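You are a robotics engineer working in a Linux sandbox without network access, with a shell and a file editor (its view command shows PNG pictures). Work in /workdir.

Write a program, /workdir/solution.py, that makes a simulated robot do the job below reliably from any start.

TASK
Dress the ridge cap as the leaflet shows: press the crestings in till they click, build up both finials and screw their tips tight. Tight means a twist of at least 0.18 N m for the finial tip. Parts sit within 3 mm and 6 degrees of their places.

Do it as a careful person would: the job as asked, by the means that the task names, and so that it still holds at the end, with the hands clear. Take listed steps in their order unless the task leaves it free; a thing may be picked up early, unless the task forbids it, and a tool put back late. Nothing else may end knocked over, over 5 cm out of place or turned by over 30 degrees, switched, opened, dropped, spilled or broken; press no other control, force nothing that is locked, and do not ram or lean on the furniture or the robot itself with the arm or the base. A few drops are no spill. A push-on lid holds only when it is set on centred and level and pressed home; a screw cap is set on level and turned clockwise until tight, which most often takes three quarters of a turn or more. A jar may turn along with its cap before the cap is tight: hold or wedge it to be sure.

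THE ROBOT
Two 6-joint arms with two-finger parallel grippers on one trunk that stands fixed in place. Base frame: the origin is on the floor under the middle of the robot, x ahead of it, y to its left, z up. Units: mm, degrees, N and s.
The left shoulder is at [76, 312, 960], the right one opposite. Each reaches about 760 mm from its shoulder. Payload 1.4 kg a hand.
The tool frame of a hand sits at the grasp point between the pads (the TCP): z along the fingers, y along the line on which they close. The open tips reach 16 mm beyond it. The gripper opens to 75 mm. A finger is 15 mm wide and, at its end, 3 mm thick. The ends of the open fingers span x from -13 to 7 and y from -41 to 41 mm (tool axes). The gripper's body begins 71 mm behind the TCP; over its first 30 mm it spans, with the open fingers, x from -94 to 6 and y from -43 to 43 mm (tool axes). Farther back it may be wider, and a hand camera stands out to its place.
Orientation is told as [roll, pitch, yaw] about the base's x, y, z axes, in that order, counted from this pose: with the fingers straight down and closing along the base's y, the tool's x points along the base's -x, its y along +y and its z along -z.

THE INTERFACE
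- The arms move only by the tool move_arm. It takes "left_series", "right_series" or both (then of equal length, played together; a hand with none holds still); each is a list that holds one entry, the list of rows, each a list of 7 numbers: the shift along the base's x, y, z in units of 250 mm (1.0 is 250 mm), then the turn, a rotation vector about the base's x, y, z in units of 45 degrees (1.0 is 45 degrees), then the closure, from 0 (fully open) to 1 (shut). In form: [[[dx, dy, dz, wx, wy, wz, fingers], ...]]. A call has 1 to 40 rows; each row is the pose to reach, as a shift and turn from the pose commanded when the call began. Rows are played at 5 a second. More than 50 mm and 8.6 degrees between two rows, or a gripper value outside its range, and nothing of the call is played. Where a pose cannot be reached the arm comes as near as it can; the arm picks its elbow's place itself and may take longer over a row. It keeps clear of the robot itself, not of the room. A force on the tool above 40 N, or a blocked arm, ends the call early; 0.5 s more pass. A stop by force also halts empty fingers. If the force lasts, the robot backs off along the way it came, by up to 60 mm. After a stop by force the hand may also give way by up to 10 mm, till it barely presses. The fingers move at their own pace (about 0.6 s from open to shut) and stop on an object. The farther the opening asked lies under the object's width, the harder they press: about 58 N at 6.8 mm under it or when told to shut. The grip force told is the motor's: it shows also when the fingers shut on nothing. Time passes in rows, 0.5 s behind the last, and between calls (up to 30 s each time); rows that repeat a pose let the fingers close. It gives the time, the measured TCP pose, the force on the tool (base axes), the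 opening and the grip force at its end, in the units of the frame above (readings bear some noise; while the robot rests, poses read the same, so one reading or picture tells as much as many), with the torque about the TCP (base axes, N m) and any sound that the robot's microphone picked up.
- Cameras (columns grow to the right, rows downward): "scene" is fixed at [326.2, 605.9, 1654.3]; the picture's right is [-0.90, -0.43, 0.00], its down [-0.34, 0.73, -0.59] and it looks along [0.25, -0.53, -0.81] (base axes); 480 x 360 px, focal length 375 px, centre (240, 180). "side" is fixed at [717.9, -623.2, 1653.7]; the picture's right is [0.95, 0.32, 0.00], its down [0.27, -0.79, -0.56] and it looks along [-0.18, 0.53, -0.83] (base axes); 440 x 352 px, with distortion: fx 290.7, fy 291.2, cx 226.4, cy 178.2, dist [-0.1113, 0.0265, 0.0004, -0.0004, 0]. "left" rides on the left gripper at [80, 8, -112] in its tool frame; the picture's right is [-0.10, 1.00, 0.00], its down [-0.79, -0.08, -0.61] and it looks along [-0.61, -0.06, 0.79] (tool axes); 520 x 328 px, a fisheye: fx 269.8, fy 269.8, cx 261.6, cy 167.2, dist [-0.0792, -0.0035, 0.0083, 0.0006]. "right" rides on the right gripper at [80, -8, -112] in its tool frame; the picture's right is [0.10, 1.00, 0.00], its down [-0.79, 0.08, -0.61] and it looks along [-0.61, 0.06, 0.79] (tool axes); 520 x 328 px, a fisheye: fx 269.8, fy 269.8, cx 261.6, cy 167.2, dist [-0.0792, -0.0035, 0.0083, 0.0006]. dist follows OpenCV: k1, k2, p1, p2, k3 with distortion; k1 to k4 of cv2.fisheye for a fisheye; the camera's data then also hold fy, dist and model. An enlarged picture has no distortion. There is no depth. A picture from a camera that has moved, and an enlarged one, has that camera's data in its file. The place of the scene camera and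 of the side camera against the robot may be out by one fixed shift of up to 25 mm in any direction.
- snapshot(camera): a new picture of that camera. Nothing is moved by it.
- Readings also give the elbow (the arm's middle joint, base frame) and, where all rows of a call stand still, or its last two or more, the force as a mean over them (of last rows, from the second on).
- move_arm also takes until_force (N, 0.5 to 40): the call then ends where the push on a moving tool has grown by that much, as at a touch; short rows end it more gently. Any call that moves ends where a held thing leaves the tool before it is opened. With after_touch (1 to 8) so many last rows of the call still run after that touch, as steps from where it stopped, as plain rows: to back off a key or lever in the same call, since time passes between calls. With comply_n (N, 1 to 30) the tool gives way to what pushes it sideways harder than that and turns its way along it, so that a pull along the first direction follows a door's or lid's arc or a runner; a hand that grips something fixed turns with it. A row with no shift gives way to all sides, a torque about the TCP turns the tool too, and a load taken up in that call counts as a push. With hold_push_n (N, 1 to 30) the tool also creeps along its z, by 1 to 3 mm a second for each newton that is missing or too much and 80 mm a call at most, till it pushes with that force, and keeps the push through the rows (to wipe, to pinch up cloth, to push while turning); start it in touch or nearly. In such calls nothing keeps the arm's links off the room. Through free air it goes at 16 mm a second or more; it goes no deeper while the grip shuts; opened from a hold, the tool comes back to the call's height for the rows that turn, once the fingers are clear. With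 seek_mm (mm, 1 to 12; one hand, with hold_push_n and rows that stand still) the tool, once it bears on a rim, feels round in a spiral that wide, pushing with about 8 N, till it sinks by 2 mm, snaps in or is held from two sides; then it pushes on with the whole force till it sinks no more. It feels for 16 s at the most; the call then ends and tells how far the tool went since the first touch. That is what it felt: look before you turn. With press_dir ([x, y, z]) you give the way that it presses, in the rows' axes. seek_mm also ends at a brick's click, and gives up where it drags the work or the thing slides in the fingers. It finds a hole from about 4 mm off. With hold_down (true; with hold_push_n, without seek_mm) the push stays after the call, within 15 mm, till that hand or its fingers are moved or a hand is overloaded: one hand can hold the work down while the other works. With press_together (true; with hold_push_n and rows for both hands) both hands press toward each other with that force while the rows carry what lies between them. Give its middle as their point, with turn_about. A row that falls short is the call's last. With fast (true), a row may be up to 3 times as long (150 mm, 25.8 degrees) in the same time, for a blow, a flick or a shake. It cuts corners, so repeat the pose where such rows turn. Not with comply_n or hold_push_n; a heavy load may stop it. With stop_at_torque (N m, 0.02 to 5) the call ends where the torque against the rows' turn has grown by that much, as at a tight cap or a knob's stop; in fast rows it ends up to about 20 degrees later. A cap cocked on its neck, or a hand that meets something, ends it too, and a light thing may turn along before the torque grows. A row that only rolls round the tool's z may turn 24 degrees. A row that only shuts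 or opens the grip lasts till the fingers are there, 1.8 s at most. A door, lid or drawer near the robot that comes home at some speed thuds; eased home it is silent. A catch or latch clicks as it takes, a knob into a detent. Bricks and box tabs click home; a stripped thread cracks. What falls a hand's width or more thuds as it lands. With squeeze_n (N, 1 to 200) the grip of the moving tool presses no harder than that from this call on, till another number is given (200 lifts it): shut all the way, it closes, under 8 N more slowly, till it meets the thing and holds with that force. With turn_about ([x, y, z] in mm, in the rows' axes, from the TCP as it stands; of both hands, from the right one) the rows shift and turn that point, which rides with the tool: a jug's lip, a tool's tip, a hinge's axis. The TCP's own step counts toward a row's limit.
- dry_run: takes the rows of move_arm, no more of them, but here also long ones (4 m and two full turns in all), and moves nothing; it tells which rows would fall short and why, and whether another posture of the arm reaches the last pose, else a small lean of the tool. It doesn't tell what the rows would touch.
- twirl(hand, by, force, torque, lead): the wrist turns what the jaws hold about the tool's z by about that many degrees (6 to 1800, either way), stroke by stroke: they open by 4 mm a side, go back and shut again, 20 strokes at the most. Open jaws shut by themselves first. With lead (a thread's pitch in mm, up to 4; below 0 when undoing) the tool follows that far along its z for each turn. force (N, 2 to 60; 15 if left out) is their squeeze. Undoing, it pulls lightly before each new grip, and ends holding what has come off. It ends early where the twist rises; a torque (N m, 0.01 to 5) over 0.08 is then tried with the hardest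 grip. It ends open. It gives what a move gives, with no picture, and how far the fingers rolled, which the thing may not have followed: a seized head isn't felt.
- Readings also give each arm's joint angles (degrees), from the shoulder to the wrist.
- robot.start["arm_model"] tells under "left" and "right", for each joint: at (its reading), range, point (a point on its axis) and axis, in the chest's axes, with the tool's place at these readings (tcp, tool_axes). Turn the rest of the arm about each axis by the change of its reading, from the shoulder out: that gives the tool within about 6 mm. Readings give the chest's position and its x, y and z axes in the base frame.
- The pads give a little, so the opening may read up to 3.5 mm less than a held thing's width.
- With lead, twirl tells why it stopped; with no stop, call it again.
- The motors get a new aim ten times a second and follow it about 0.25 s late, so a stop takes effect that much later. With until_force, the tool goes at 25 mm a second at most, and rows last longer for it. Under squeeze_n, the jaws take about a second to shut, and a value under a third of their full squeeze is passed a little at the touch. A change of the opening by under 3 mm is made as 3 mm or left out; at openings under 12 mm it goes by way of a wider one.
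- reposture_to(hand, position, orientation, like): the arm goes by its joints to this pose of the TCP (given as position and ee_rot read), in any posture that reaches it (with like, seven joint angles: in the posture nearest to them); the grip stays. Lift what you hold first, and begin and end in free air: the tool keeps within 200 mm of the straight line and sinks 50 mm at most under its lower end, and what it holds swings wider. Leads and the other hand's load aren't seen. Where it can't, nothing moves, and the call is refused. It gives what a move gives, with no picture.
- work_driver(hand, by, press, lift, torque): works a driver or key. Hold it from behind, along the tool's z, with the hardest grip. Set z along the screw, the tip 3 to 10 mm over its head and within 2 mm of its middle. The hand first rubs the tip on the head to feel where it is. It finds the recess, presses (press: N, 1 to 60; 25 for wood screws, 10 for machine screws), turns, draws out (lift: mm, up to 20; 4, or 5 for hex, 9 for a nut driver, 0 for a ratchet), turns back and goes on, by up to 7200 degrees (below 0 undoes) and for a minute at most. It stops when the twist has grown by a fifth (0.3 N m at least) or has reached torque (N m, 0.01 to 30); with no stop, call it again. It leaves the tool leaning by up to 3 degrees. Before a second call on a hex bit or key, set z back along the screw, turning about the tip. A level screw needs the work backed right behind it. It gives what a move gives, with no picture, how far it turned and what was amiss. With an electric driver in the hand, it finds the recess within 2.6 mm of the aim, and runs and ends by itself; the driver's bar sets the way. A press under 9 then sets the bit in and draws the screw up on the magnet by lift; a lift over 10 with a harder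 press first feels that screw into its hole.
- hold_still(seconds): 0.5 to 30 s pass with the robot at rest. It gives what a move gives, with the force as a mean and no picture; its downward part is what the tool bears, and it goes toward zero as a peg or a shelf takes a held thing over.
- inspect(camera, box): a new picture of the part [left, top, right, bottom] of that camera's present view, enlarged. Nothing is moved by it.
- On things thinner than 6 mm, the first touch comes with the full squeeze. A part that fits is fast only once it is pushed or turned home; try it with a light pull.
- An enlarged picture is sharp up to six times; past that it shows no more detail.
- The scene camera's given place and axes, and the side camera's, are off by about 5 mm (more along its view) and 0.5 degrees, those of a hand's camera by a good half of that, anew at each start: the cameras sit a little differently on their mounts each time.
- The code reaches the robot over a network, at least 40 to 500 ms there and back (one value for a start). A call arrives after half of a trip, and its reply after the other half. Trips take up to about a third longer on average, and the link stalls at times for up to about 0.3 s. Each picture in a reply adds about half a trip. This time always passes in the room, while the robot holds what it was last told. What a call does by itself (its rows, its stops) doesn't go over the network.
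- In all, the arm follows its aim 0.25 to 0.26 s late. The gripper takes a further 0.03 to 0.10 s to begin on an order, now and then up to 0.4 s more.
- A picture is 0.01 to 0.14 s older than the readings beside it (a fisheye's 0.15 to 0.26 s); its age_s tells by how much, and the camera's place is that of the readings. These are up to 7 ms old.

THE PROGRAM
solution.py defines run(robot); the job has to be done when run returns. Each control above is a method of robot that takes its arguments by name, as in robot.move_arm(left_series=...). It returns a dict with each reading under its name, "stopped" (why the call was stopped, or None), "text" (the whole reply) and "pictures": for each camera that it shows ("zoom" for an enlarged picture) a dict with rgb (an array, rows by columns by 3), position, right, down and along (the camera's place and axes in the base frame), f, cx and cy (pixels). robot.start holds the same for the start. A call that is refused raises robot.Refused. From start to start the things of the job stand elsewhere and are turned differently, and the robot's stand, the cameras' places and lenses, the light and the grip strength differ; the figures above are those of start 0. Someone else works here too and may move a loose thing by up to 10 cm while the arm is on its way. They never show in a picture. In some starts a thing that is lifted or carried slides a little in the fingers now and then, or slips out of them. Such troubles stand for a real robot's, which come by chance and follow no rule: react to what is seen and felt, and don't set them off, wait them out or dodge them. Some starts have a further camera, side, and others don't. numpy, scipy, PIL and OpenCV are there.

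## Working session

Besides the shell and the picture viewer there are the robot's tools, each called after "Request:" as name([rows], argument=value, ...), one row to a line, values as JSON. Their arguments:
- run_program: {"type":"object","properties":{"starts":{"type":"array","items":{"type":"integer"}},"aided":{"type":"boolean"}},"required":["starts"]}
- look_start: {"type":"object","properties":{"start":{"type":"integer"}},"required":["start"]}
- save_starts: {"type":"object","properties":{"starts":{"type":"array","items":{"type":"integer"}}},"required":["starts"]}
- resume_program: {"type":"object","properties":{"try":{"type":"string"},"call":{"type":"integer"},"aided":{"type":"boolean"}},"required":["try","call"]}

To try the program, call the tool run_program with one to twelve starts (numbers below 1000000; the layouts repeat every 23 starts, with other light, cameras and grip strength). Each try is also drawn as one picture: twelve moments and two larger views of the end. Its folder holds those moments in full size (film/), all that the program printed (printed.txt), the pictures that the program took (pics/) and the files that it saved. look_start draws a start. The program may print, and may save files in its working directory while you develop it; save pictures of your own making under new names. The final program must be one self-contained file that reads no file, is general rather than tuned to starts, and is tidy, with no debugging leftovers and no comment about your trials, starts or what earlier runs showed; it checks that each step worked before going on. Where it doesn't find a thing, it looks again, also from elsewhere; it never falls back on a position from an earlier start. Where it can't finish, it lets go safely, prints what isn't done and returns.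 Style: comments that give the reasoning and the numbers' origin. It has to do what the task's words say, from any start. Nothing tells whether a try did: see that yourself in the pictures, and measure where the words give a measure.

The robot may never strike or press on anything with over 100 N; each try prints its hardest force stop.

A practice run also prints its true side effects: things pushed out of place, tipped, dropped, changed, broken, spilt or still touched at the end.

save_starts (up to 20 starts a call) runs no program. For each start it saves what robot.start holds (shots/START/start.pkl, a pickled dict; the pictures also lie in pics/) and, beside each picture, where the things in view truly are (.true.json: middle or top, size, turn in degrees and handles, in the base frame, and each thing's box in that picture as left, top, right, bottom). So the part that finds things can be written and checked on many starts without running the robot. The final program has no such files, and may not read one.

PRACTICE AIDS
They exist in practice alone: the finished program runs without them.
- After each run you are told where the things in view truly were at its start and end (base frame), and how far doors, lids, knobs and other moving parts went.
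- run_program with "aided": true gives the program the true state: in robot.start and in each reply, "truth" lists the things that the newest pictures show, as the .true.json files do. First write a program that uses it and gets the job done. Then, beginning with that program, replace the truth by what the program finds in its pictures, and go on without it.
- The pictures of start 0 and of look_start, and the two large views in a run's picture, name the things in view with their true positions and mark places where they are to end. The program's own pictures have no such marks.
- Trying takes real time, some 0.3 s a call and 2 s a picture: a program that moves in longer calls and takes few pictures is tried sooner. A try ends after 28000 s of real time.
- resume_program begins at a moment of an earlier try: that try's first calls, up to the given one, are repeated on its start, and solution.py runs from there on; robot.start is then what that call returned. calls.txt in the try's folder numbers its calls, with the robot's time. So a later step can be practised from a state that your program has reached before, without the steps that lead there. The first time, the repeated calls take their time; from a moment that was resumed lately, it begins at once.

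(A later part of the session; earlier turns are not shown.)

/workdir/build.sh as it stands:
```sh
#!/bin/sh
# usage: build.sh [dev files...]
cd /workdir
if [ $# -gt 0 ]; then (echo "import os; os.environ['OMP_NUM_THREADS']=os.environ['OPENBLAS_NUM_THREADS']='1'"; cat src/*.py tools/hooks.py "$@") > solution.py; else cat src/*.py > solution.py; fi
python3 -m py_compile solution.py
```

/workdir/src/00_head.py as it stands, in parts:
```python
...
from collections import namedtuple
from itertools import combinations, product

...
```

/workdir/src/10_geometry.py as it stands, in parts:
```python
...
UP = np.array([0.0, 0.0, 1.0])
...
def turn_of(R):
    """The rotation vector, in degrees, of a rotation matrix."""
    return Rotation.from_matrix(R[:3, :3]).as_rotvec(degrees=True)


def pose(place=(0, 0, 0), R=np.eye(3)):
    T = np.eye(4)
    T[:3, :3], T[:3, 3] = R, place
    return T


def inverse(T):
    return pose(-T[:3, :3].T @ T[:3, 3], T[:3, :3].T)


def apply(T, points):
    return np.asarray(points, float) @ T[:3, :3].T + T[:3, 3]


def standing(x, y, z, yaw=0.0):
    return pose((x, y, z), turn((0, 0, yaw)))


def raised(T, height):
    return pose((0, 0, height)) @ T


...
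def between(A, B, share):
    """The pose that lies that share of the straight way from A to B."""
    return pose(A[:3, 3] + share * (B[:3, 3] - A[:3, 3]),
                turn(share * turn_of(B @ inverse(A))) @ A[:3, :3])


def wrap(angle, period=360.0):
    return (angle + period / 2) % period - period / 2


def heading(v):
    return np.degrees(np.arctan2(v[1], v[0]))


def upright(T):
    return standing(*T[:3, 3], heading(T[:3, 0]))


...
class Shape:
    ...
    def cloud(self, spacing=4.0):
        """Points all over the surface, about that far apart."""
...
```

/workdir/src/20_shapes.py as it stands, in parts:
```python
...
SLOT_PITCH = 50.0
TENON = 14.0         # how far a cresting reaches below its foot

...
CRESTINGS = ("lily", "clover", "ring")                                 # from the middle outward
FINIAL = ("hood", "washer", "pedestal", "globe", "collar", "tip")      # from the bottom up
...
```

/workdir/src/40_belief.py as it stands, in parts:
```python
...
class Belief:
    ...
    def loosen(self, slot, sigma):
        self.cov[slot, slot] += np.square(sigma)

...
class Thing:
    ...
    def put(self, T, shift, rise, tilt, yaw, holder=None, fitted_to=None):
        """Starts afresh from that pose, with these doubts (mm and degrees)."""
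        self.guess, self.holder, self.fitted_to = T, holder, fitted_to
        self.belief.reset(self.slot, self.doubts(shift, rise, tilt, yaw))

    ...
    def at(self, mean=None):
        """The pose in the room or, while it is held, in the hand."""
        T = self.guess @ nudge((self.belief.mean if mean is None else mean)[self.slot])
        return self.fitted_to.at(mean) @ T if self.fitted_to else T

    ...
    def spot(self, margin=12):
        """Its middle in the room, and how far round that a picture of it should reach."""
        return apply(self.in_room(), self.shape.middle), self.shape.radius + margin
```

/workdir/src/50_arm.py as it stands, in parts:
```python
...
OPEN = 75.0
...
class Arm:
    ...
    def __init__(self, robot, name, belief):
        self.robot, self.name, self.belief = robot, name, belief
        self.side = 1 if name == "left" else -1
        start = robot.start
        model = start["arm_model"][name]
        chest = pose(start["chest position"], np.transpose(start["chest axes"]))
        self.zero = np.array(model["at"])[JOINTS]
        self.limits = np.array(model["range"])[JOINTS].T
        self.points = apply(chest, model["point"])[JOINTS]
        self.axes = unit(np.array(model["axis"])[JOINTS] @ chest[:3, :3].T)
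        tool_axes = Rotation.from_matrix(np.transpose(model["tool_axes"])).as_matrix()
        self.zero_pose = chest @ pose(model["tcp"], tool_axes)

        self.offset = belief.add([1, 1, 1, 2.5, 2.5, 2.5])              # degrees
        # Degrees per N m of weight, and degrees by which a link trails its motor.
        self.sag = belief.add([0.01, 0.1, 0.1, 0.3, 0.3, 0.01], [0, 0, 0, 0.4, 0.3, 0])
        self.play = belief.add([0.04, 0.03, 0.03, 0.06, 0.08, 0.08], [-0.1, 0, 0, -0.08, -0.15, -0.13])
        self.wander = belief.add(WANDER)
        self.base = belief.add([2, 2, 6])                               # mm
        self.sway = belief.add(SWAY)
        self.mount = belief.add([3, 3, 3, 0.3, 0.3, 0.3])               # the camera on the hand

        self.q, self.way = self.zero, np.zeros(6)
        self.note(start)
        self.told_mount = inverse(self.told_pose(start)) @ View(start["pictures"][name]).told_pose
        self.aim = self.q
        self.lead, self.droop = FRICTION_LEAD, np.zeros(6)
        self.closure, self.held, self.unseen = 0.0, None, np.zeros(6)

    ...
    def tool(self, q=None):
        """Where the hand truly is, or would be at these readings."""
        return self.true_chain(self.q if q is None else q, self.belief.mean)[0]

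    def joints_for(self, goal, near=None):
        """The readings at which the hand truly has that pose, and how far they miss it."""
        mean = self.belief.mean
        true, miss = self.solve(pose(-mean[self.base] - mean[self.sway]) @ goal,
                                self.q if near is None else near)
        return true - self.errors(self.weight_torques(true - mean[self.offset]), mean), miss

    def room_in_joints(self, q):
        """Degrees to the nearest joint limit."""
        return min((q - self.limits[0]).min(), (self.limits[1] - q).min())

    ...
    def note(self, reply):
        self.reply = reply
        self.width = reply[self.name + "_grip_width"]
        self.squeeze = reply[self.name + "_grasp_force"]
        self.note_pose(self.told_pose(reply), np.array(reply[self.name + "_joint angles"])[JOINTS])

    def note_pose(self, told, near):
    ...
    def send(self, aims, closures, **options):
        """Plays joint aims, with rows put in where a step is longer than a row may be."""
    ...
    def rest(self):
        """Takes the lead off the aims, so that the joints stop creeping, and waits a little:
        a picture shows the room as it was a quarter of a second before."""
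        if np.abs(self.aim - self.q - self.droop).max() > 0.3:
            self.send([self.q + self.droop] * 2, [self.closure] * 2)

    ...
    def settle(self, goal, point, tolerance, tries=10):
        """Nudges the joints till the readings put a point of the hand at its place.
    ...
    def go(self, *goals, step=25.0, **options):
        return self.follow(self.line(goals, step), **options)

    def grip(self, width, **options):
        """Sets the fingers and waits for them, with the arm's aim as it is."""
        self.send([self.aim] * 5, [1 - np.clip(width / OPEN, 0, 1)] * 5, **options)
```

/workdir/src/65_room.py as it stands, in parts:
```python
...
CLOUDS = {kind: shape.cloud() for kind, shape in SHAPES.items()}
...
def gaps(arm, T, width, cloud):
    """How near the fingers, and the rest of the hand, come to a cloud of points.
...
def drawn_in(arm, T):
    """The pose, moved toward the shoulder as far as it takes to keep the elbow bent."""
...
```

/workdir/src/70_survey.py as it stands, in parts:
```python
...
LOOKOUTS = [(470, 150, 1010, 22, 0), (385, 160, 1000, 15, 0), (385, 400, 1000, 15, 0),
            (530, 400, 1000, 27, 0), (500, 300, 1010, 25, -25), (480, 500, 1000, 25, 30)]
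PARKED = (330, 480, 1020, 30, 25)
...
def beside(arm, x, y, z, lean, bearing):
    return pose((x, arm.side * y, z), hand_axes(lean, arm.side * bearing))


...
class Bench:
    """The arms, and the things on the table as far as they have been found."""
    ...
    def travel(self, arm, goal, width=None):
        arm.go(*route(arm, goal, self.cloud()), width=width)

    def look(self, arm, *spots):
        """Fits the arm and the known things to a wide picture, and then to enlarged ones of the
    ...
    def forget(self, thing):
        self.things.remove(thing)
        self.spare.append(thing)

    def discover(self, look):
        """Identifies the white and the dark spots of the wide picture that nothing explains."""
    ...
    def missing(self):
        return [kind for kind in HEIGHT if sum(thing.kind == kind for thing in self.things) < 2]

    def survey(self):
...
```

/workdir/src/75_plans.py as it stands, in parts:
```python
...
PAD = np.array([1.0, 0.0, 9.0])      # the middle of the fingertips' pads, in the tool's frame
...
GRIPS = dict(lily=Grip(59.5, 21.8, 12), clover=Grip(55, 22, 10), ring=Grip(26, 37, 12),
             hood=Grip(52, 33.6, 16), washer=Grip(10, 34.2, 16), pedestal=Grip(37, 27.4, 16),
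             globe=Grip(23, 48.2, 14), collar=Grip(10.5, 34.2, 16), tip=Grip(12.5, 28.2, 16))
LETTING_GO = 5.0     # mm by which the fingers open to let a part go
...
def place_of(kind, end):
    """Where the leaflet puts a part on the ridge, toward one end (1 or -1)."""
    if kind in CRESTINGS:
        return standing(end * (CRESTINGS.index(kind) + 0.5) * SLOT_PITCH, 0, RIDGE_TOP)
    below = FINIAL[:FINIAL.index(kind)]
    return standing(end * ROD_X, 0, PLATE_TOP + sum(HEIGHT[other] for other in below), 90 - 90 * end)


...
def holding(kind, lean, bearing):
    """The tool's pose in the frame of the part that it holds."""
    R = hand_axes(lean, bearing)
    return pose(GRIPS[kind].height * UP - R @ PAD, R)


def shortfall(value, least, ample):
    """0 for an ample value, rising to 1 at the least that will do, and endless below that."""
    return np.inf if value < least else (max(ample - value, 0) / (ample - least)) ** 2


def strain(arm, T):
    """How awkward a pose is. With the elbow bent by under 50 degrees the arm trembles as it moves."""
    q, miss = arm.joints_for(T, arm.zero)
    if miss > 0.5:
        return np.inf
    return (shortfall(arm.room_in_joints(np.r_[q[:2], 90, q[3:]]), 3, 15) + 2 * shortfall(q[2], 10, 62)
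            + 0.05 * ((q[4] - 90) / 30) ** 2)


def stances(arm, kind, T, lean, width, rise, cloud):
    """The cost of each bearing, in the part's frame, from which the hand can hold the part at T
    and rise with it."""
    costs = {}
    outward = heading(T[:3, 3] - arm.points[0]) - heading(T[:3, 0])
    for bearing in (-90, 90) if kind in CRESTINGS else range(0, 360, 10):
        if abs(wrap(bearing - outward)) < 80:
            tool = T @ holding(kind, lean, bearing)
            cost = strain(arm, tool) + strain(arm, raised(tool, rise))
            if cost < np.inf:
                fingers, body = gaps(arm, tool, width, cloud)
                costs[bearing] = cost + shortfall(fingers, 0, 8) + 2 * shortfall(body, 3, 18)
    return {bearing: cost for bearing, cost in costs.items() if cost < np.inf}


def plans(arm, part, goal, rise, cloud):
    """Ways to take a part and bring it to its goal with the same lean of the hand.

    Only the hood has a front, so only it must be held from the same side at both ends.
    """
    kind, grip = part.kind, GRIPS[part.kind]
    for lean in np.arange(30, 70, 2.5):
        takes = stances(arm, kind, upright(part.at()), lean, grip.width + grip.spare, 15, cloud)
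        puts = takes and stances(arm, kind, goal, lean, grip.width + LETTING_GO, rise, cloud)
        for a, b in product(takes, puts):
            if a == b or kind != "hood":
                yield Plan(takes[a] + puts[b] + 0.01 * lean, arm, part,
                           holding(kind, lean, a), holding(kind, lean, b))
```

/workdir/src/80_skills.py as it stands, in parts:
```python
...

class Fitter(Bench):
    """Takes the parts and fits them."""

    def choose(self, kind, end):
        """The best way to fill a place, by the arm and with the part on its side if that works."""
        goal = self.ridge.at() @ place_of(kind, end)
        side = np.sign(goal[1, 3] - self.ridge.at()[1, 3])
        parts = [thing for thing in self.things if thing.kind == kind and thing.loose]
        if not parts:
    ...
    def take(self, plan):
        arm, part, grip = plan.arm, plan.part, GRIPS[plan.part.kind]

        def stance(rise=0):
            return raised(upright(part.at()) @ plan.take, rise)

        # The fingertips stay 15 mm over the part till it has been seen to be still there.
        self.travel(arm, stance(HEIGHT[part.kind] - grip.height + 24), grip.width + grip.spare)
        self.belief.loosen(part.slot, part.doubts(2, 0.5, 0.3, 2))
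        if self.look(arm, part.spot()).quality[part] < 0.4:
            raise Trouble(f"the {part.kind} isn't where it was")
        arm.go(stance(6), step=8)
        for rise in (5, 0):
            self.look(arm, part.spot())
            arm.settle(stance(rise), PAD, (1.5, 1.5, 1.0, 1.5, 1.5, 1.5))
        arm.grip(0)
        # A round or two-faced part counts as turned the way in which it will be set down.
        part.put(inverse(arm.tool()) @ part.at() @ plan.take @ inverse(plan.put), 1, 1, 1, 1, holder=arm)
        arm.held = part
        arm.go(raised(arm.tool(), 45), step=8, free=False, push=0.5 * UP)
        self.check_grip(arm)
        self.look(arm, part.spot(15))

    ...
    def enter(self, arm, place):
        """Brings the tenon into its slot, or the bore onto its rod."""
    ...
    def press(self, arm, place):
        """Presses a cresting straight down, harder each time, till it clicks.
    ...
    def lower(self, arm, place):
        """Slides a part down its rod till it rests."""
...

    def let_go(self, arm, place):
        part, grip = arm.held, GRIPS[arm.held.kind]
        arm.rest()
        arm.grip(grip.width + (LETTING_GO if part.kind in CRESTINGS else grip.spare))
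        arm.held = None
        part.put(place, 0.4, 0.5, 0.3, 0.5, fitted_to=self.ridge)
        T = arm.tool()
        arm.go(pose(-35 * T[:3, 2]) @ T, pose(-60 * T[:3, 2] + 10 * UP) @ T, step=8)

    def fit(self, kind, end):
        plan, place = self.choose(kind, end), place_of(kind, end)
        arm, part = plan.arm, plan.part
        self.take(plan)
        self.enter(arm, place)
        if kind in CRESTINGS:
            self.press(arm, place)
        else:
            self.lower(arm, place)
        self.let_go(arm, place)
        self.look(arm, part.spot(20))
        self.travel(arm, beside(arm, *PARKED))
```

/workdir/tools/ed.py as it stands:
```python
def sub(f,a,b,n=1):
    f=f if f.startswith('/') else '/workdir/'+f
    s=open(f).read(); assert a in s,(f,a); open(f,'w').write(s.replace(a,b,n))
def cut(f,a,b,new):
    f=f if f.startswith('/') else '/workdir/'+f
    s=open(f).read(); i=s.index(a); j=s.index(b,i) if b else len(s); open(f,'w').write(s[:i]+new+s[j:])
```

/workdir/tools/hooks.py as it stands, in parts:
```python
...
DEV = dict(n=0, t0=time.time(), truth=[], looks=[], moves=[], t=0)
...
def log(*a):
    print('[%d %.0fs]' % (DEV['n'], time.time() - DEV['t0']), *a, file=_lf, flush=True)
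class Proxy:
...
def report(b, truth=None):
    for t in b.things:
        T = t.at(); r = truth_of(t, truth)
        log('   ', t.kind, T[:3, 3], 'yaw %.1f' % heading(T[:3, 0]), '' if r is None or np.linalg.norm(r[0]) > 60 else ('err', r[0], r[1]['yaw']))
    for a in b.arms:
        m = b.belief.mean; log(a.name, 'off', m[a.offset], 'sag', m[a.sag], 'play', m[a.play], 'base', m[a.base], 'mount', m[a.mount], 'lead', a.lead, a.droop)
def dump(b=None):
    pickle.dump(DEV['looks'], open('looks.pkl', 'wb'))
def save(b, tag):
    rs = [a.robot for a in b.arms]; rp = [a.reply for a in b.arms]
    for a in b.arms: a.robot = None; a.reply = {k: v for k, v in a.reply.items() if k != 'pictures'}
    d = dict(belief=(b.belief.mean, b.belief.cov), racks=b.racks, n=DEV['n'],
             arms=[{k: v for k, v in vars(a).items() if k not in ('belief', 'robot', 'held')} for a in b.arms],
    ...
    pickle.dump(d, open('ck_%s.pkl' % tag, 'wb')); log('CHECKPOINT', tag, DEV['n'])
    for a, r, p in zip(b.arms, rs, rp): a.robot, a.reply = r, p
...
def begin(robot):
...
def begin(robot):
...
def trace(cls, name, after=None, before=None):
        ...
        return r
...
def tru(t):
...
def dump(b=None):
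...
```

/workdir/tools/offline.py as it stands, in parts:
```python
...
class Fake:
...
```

```bash
cd /workdir && PYTHONPATH=tools python3 - <<'E'
from ed import *
sub('src/50_arm.py','''        self.send([self.aim] * 5, [1 - np.clip(width / OPEN, 0, 1)] * 5, **options)''','''        self.send([self.aim] * 2, [1 - np.clip(width / OPEN, 0, 1)] * 2, **options)''')
sub('src/50_arm.py','''        self.squeeze = reply[self.name + "_grasp_force"]
''','''        self.squeeze = reply[self.name + "_grasp_force"]
        self.twist = reply[self.name + "_ft_torque"][2]
''')
sub('src/50_arm.py','''        self.zero_pose = chest @ pose(model["tcp"], tool_axes)
''','''        self.zero_pose = chest @ pose(model["tcp"], tool_axes)
''')
cut('src/75_plans.py','def strain(arm, T):','def plans(arm','''def strain(arm, T):
    """How awkward a pose is. With the elbow bent by under 50 degrees the arm trembles as it moves."""
    if arm.beyond_reach(T):
        return np.inf
    q, miss = arm.joints_for(T, arm.zero)
    if miss > 0.5:
        return np.inf
    return (shortfall(arm.room_in_joints(np.r_[q[:2], 90, q[3:]]), 3, 15) + 2 * shortfall(q[2], 10, 62)
            + 0.05 * ((q[4] - 90) / 30) ** 2)


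def stance_cost(arm, tool, width, rise, cloud):
    """How awkward and cramped it is for the hand to stand there, that far open, and to rise."""
    cost = strain(arm, tool) + strain(arm, raised(tool, rise))
    if cost < np.inf:
        fingers, body = gaps(arm, tool, width, cloud)
        cost += shortfall(fingers, 0, 8) + 2 * shortfall(body, 3, 18)
    return cost


def outward(arm, T):
    """The bearing, in the frame of an upright part at T, that leads away from the shoulder."""
    return heading(T[:3, 3] - arm.points[0]) - heading(T[:3, 0])


def stances(arm, kind, T, lean, width, rise, cloud):
    """The cost of each bearing, in the part's frame, from which the hand can hold the part at T
    and rise with it."""
    costs = {bearing: stance_cost(arm, T @ holding(kind, lean, bearing), width, rise, cloud)
             for bearing in ((-90, 90) if kind in CRESTINGS else range(0, 360, 10))
             if abs(wrap(bearing - outward(arm, T))) < 80}
    return {bearing: cost for bearing, cost in costs.items() if cost < np.inf}


def longest_stroke(arm, T, cloud):
    """The hand's poses, 8 degrees apart and in the frame of a tip at T, along the longest
    clockwise arc that it can make with ease."""
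    def easy(hand):
        return stance_cost(arm, T @ hand, GRIPS["tip"].width + GRIPS["tip"].spare, 0, cloud) < 1.3

    def sweep(lean, angles):
        return list(takewhile(easy, (holding("tip", lean, outward(arm, T) + a) for a in angles)))

    return max((sweep(lean, range(4, 70, 8))[::-1] + sweep(lean, range(-4, -70, -8))
                for lean in (55, 60, 65, 70)), key=len)


''')
sub('src/00_head.py','combinations, product','combinations, product, takewhile')
sub('src/50_arm.py','''    def room_in_joints(self, q):''','''    def beyond_reach(self, T):
        """A quick test that spares solving for most of the poses that are too far away."""
        wrist = apply(T @ inverse(self.zero_pose), self.points[4])
        links = np.linalg.norm(np.diff(self.points[1:5], axis=0), axis=1).sum()
        return np.linalg.norm(wrist - self.points[1]) > links + 10

    def room_in_joints(self, q):''')
cut('src/80_skills.py','    def let_go(self',None,'''    def let_go(self, arm, place):
        part, grip = arm.held, GRIPS[arm.held.kind]
        arm.rest()
        arm.grip(grip.width + (LETTING_GO if part.kind in CRESTINGS else grip.spare))
        arm.held = None
        if part.kind == "tip":
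            part.put(raised(place, THREAD), 0.4, 2, 0.3, 0.5, fitted_to=self.ridge)
        else:
            part.put(place, 0.4, 0.5, 0.3, 0.5, fitted_to=self.ridge)

    def back_off(self, arm):
        T = arm.tool()
        arm.go(pose(-35 * T[:3, 2]) @ T, pose(-60 * T[:3, 2] + 10 * UP) @ T, step=8)

    def screw(self, arm, tip, place):
        """Turns a tip down its thread, stroke by stroke, till it is tight."""
        width = GRIPS["tip"].width + GRIPS["tip"].spare
        stroke = longest_stroke(arm, upright(tip.at()), self.cloud(tip))

        def poses(hands):
            return [upright(tip.at()) @ hand for hand in hands]

        def nearest():
            return int(np.argmin([np.linalg.norm(turn_of(T @ inverse(arm.tool()))) for T in poses(stroke)]))

        for count in range(STROKES):
            arm.go(*poses(stroke[nearest()::-1]), step=50)
            if count % 3 == 0:
                self.belief.loosen(tip.slot, [0, 0, 1, 0, 0, 0])
                self.look(arm, (apply(tip.at(), (0, 0, 5)), 30))
            arm.settle(poses(stroke)[0], PAD, (2, 2, 1.5, 2, 2, 3), tries=3)
            arm.grip(0)
            if not arm.go(*poses(stroke[1:]), step=50, free=False, stop_at_torque=0.2):
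                if self.tighten(arm, poses(stroke[nearest():])):
                    arm.rest()
                    arm.grip(width)
                    return
            tip.guess = raised(tip.guess, -PITCH * 8 * (len(stroke) - 1) / 360)
            arm.grip(width)

    def tighten(self, arm, arc):
        """Goes on along the arc in small steps, and tells whether the tip got tight."""
        firm = 0
        for A, B in zip(arc, arc[1:]):
            for share in (0.5, 1):
                arm.go(between(A, B, share), step=50, free=False)
                firm += arm.twist > 0.32
                if firm == 3 or arm.twist > 0.48:
                    return True
        return False

    def fit(self, kind, end):
        plan, place = self.choose(kind, end), place_of(kind, end)
        arm, part = plan.arm, plan.part
        self.take(plan)
        self.enter(arm, place)
        if kind in CRESTINGS:
            self.press(arm, place)
        else:
            self.lower(arm, place)
        self.let_go(arm, place)
        if kind == "tip":
            self.screw(arm, part, place)
        self.back_off(arm)
        self.look(arm, part.spot(20))
        self.travel(arm, beside(arm, *PARKED))

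    def recover(self):
        """Gives up a part that has been lost, and looks for it again."""
        for arm in self.arms:
            if arm.held:
                self.forget(arm.held)
                arm.held.holder = arm.held = None
                arm.grip(OPEN)
            arm.go(drawn_in(arm, raised(arm.tool(), max(1000 - arm.tool()[2, 3], 0))))
            for lookout in LOOKOUTS[:4]:
                if self.missing():
                    arm.go(beside(arm, *lookout), step=40, width=OPEN)
                    self.discover(self.look(arm))
            arm.go(beside(arm, *PARKED), step=40)
''')
sub('src/80_skills.py','''        if self.look(arm, part.spot()).quality[part] < 0.4:
            raise''','''        if self.look(arm, part.spot()).quality[part] < 0.35:
            self.forget(part)
            raise''')
sub('src/20_shapes.py','''TENON = 14.0 ''','''THREAD = 7.0         # how far over its seat a tip rests on the end of its rod
PITCH = 1.25         # of that thread
TENON = 14.0 ''')
sub('src/80_skills.py','class Fitter','STROKES = 45\n\n\nclass Fitter')
E
cat >> tools/hooks.py <<'E'
# ---- truth watch
SEEN = {}
def watch(truth):
    for d in truth:
        c = np.array(d['centre']); L = SEEN.setdefault(d['name'], [])
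        if not L or (len(L) < 2 and min(np.linalg.norm(c - e) for e in L) > 250): L.append(c); continue
        k = int(np.argmin([np.linalg.norm(c - e) for e in L])); held = [a.held.kind for a in DEV['b'].arms if a.held] if DEV.get('b') else []
        if np.linalg.norm(c - L[k]) > 4:
            if not any(h in d['name'] for h in held): log('MOVED', d['name'], L[k], '->', c, 'yaw', d['yaw'], 'tilt', d.get('tilt'))
            L[k] = c
_pg = Proxy.__getattr__
def _g(s, name):
    f = _pg(s, name)
    def g(**k):
        r = f(**k)
        if r.get('truth'): watch(r['truth'])
        return r
    return g
Proxy.__getattr__ = _g
_bi = Bench.__init__
def _b(self, robot): _bi(self, robot); DEV['b'] = self; watch(robot.start.get('truth') or [])
Bench.__init__ = _b
_lk = Bench.look
def _l(self, arm, *spots):
    H = arm.held and arm.held.at(); r = _lk(self, arm, *spots)
    if arm.held:
        E = inverse(H) @ arm.held.at()
        if np.linalg.norm(E[:3, 3]) > 1.5 or np.linalg.norm(turn_of(E)) > 2.5 or r.quality[arm.held] < .35: log('INHAND', arm.held.kind, E[:3, 3], turn_of(E), 'q %.2f' % r.quality[arm.held], 'w', arm.width, tru(arm.held))
    return r
Bench.look = _l
trace(Fitter, 'tighten', lambda b, r, arm, arc: log('TIGHTEN', r, arm.twist, len(arc)))
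trace(Fitter, 'screw', lambda b, r, arm, tip, place: log('SCREWED h %.1f' % (inverse(b.ridge.at() @ place) @ tip.at())[2, 3], tru(tip)))
def fitted(b, kind, end): return any(t.kind == kind and t.fitted_to and np.sign(t.guess[0, 3]) == end for t in b.things)
def go_on(b, kinds=CRESTINGS + FINIAL):
    for kind in kinds:
        for end in (1, -1):
            for attempt in range(3):
                if fitted(b, kind, end): break
                try: b.fit(kind, end)
                except Trouble as e:
                    log('TROUBLE', e); save(b, 'trouble%d' % DEV['n'])
                    b.recover(); report(b)
E
cat > tools/x1.py <<'E'
STROKES = 3
def run(robot):
  try:
    b = begin(robot); b.survey(); log('missing', b.missing()); save(b, 'survey'); go_on(b)
  except Exception: log(traceback.format_exc())
  finally: dump()
E
./build.sh tools/x1.py && cat > /tmp/t.py <<'E'
exec(open('/workdir/tools/offline.py').read())
b=Bench(Fake(0)); arm=b.arms[0]; print(np.linalg.norm(np.diff(arm.points[1:], axis=0), axis=1), apply(inverse(arm.zero_pose),arm.points))
R=standing(663,-45,740,91); cl=apply(R,CLOUDS['ridge'])
import time; t=time.time(); print(len(longest_stroke(arm,R@place_of('tip',1),cl)),time.time()-t)
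E
python3 /tmp/t.py
```

```text
[264.03 252.16  83.86  52.94] [[ 193.03 -173.25   48.09]
 [ 177.3  -161.43    7.02]
 [ 161.02 -146.04 -256.06]
 [ -43.46    0.67 -240.31]
 [ -76.02   23.06 -166.35]
 [ -44.03    0.02 -131.01]]
14 0.4362015724182129
```

```bash
cd /workdir && PYTHONPATH=tools python3 - <<'E'
from ed import *
cut('src/50_arm.py','''        wrist = apply(T @ inverse(self.zero_pose)''','''    def room_in_joints''','''        wrist = self.points[5] + self.axes[5] * (self.axes[5] @ (self.points[4] - self.points[5]))
        links = np.linalg.norm(np.diff([*self.points[1:4], wrist], axis=0), axis=1).sum()
        return np.linalg.norm(apply(T @ inverse(self.zero_pose), wrist) - self.points[1]) > links + 20

''')
E
./build.sh tools/x1.py
```

```text
(no output)
```

Request:
run_program(starts=[1,2], aided=true)

```text
start 1: the program ran to its end; ended at 1584 s after 1388 calls; force stops 0; side effects: none; picture: runs/034_start1/film.png
truly, at the start (base frame, mm): end hood middle [737.0, 316.0, 767.0], turned 76.0 degrees; weather washer middle [450.0, 264.0, 744.0], turned 91.0 degrees; finial pedestal middle [573.0, 277.0, 758.0], turned 98.0 degrees; finial globe middle [581.0, 378.0, 762.0], turned 124.0 degrees; finial collar middle [500.0, 339.0, 746.0], turned 74.0 degrees; end hood middle [685.0, -429.0, 767.0], turned -64.0 degrees; weather washer middle [550.0, -427.0, 744.0], turned -87.0 degrees; finial pedestal middle [478.0, -451.0, 758.0], turned -119.0 degrees; finial globe middle [558.0, -327.0, 762.0], turned -85.0 degrees; finial collar middle [436.0, -308.0, 746.0], turned -92.0 degrees; lily cresting middle [548.0, 81.0, 793.0], turned -99.0 degrees; clover cresting middle [536.0, 10.0, 783.0], turned -99.0 degrees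; ring cresting middle [559.0, 152.0, 774.0], turned -99.0 degrees; finial tip middle [612.0, 449.0, 779.0], turned -66.0 degrees; lily cresting middle [558.0, -231.0, 793.0], turned -70.0 degrees; clover cresting middle [509.0, -96.0, 783.0], turned -70.0 degrees
truly, at the end (base frame, mm): end hood middle [669.0, 142.0, 775.0], turned 90.0 degrees; weather washer middle [670.0, 128.0, 806.0], turned 111.0 degrees; finial pedestal middle [669.0, 127.0, 828.0], turned 79.0 degrees; finial globe middle [569.0, 413.0, 762.0], turned -166.0 degrees; finial collar middle [670.0, 127.0, 852.0], turned 77.0 degrees; end hood middle [672.0, -243.0, 775.0], turned -89.0 degrees; weather washer middle [672.0, -229.0, 806.0], turned -94.0 degrees; finial pedestal middle [672.0, -229.0, 828.0], turned -90.0 degrees; finial globe middle [670.0, -228.0, 868.0], turned -61.0 degrees; finial collar middle [671.0, -229.0, 896.0], turned -53.0 degrees; lily cresting middle [670.0, -26.0, 825.0], turned -90.0 degrees; clover cresting middle [670.0, 24.0, 816.0], turned -90.0 degrees; ring cresting middle [669.0, 74.0, 806.0], turned -89.0 degrees; finial tip middle [669.0, 127.0, 948.0], turned -46.0 degrees; lily cresting middle [670.0, -76.0, 825.0], turned -90.0 degrees; clover cresting middle [754.0, 25.0, 750.0], turned 139.0 degrees

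start 2: the program ran to its end; ended at 1780 s after 1471 calls; force stops 0; side effects: none; picture: runs/034_start2/film.png
truly, at the start (base frame, mm): end hood middle [765.0, 297.0, 767.0], turned 54.0 degrees; weather washer middle [451.0, 246.0, 744.0], turned 113.0 degrees; finial pedestal middle [561.0, 126.0, 758.0], turned 119.0 degrees; finial globe middle [551.0, 353.0, 762.0], turned 84.0 degrees; finial collar middle [547.0, 289.0, 746.0], turned 82.0 degrees; end hood middle [749.0, -373.0, 767.0], turned -84.0 degrees; weather washer middle [611.0, -492.0, 744.0], turned -118.0 degrees; finial pedestal middle [504.0, -464.0, 758.0], turned -99.0 degrees; finial globe middle [552.0, -339.0, 762.0], turned -103.0 degrees; finial collar middle [459.0, -333.0, 746.0], turned -73.0 degrees; lily cresting middle [477.0, 85.0, 793.0], turned -87.0 degrees; clover cresting middle [480.0, 13.0, 783.0], turned -87.0 degrees; ring cresting middle [473.0, 157.0, 774.0], turned -87.0 degrees; finial tip middle [486.0, 364.0, 779.0], turned -66.0 degrees; lily cresting middle [494.0, -249.0, 793.0], turned -101.0 degrees; clover cresting middle [522.0, -108.0, 783.0], turned -101.0 degrees
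truly, at the end (base frame, mm): end hood middle [819.0, 297.0, 767.0], turned 48.0 degrees; weather washer middle [701.0, 131.0, 760.0], turned 107.0 degrees; finial pedestal middle [699.0, 132.0, 782.0], turned 133.0 degrees; finial globe middle [523.0, 345.0, 762.0], turned 61.0 degrees; finial collar middle [696.0, 131.0, 806.0], turned 21.0 degrees; end hood middle [680.0, -240.0, 779.0], turned -92.0 degrees; finial pedestal middle [675.0, -225.0, 831.0], turned -71.0 degrees; finial globe middle [673.0, -225.0, 871.0], turned -86.0 degrees; finial collar middle [671.0, -225.0, 899.0], turned 148.0 degrees; lily cresting middle [476.0, 84.0, 793.0], turned -87.0 degrees; clover cresting middle [683.0, -122.0, 820.0], turned -94.0 degrees; ring cresting middle [694.0, 78.0, 813.0], turned -93.0 degrees; finial tip middle [687.0, 130.0, 956.0], turned 89.0 degrees; lily cresting middle [685.0, -72.0, 831.0], turned -93.0 degrees; clover cresting middle [521.0, -110.0, 783.0], turned -101.0 degrees; ring cresting middle [681.0, -172.0, 810.0], turned -94.0 degrees
```

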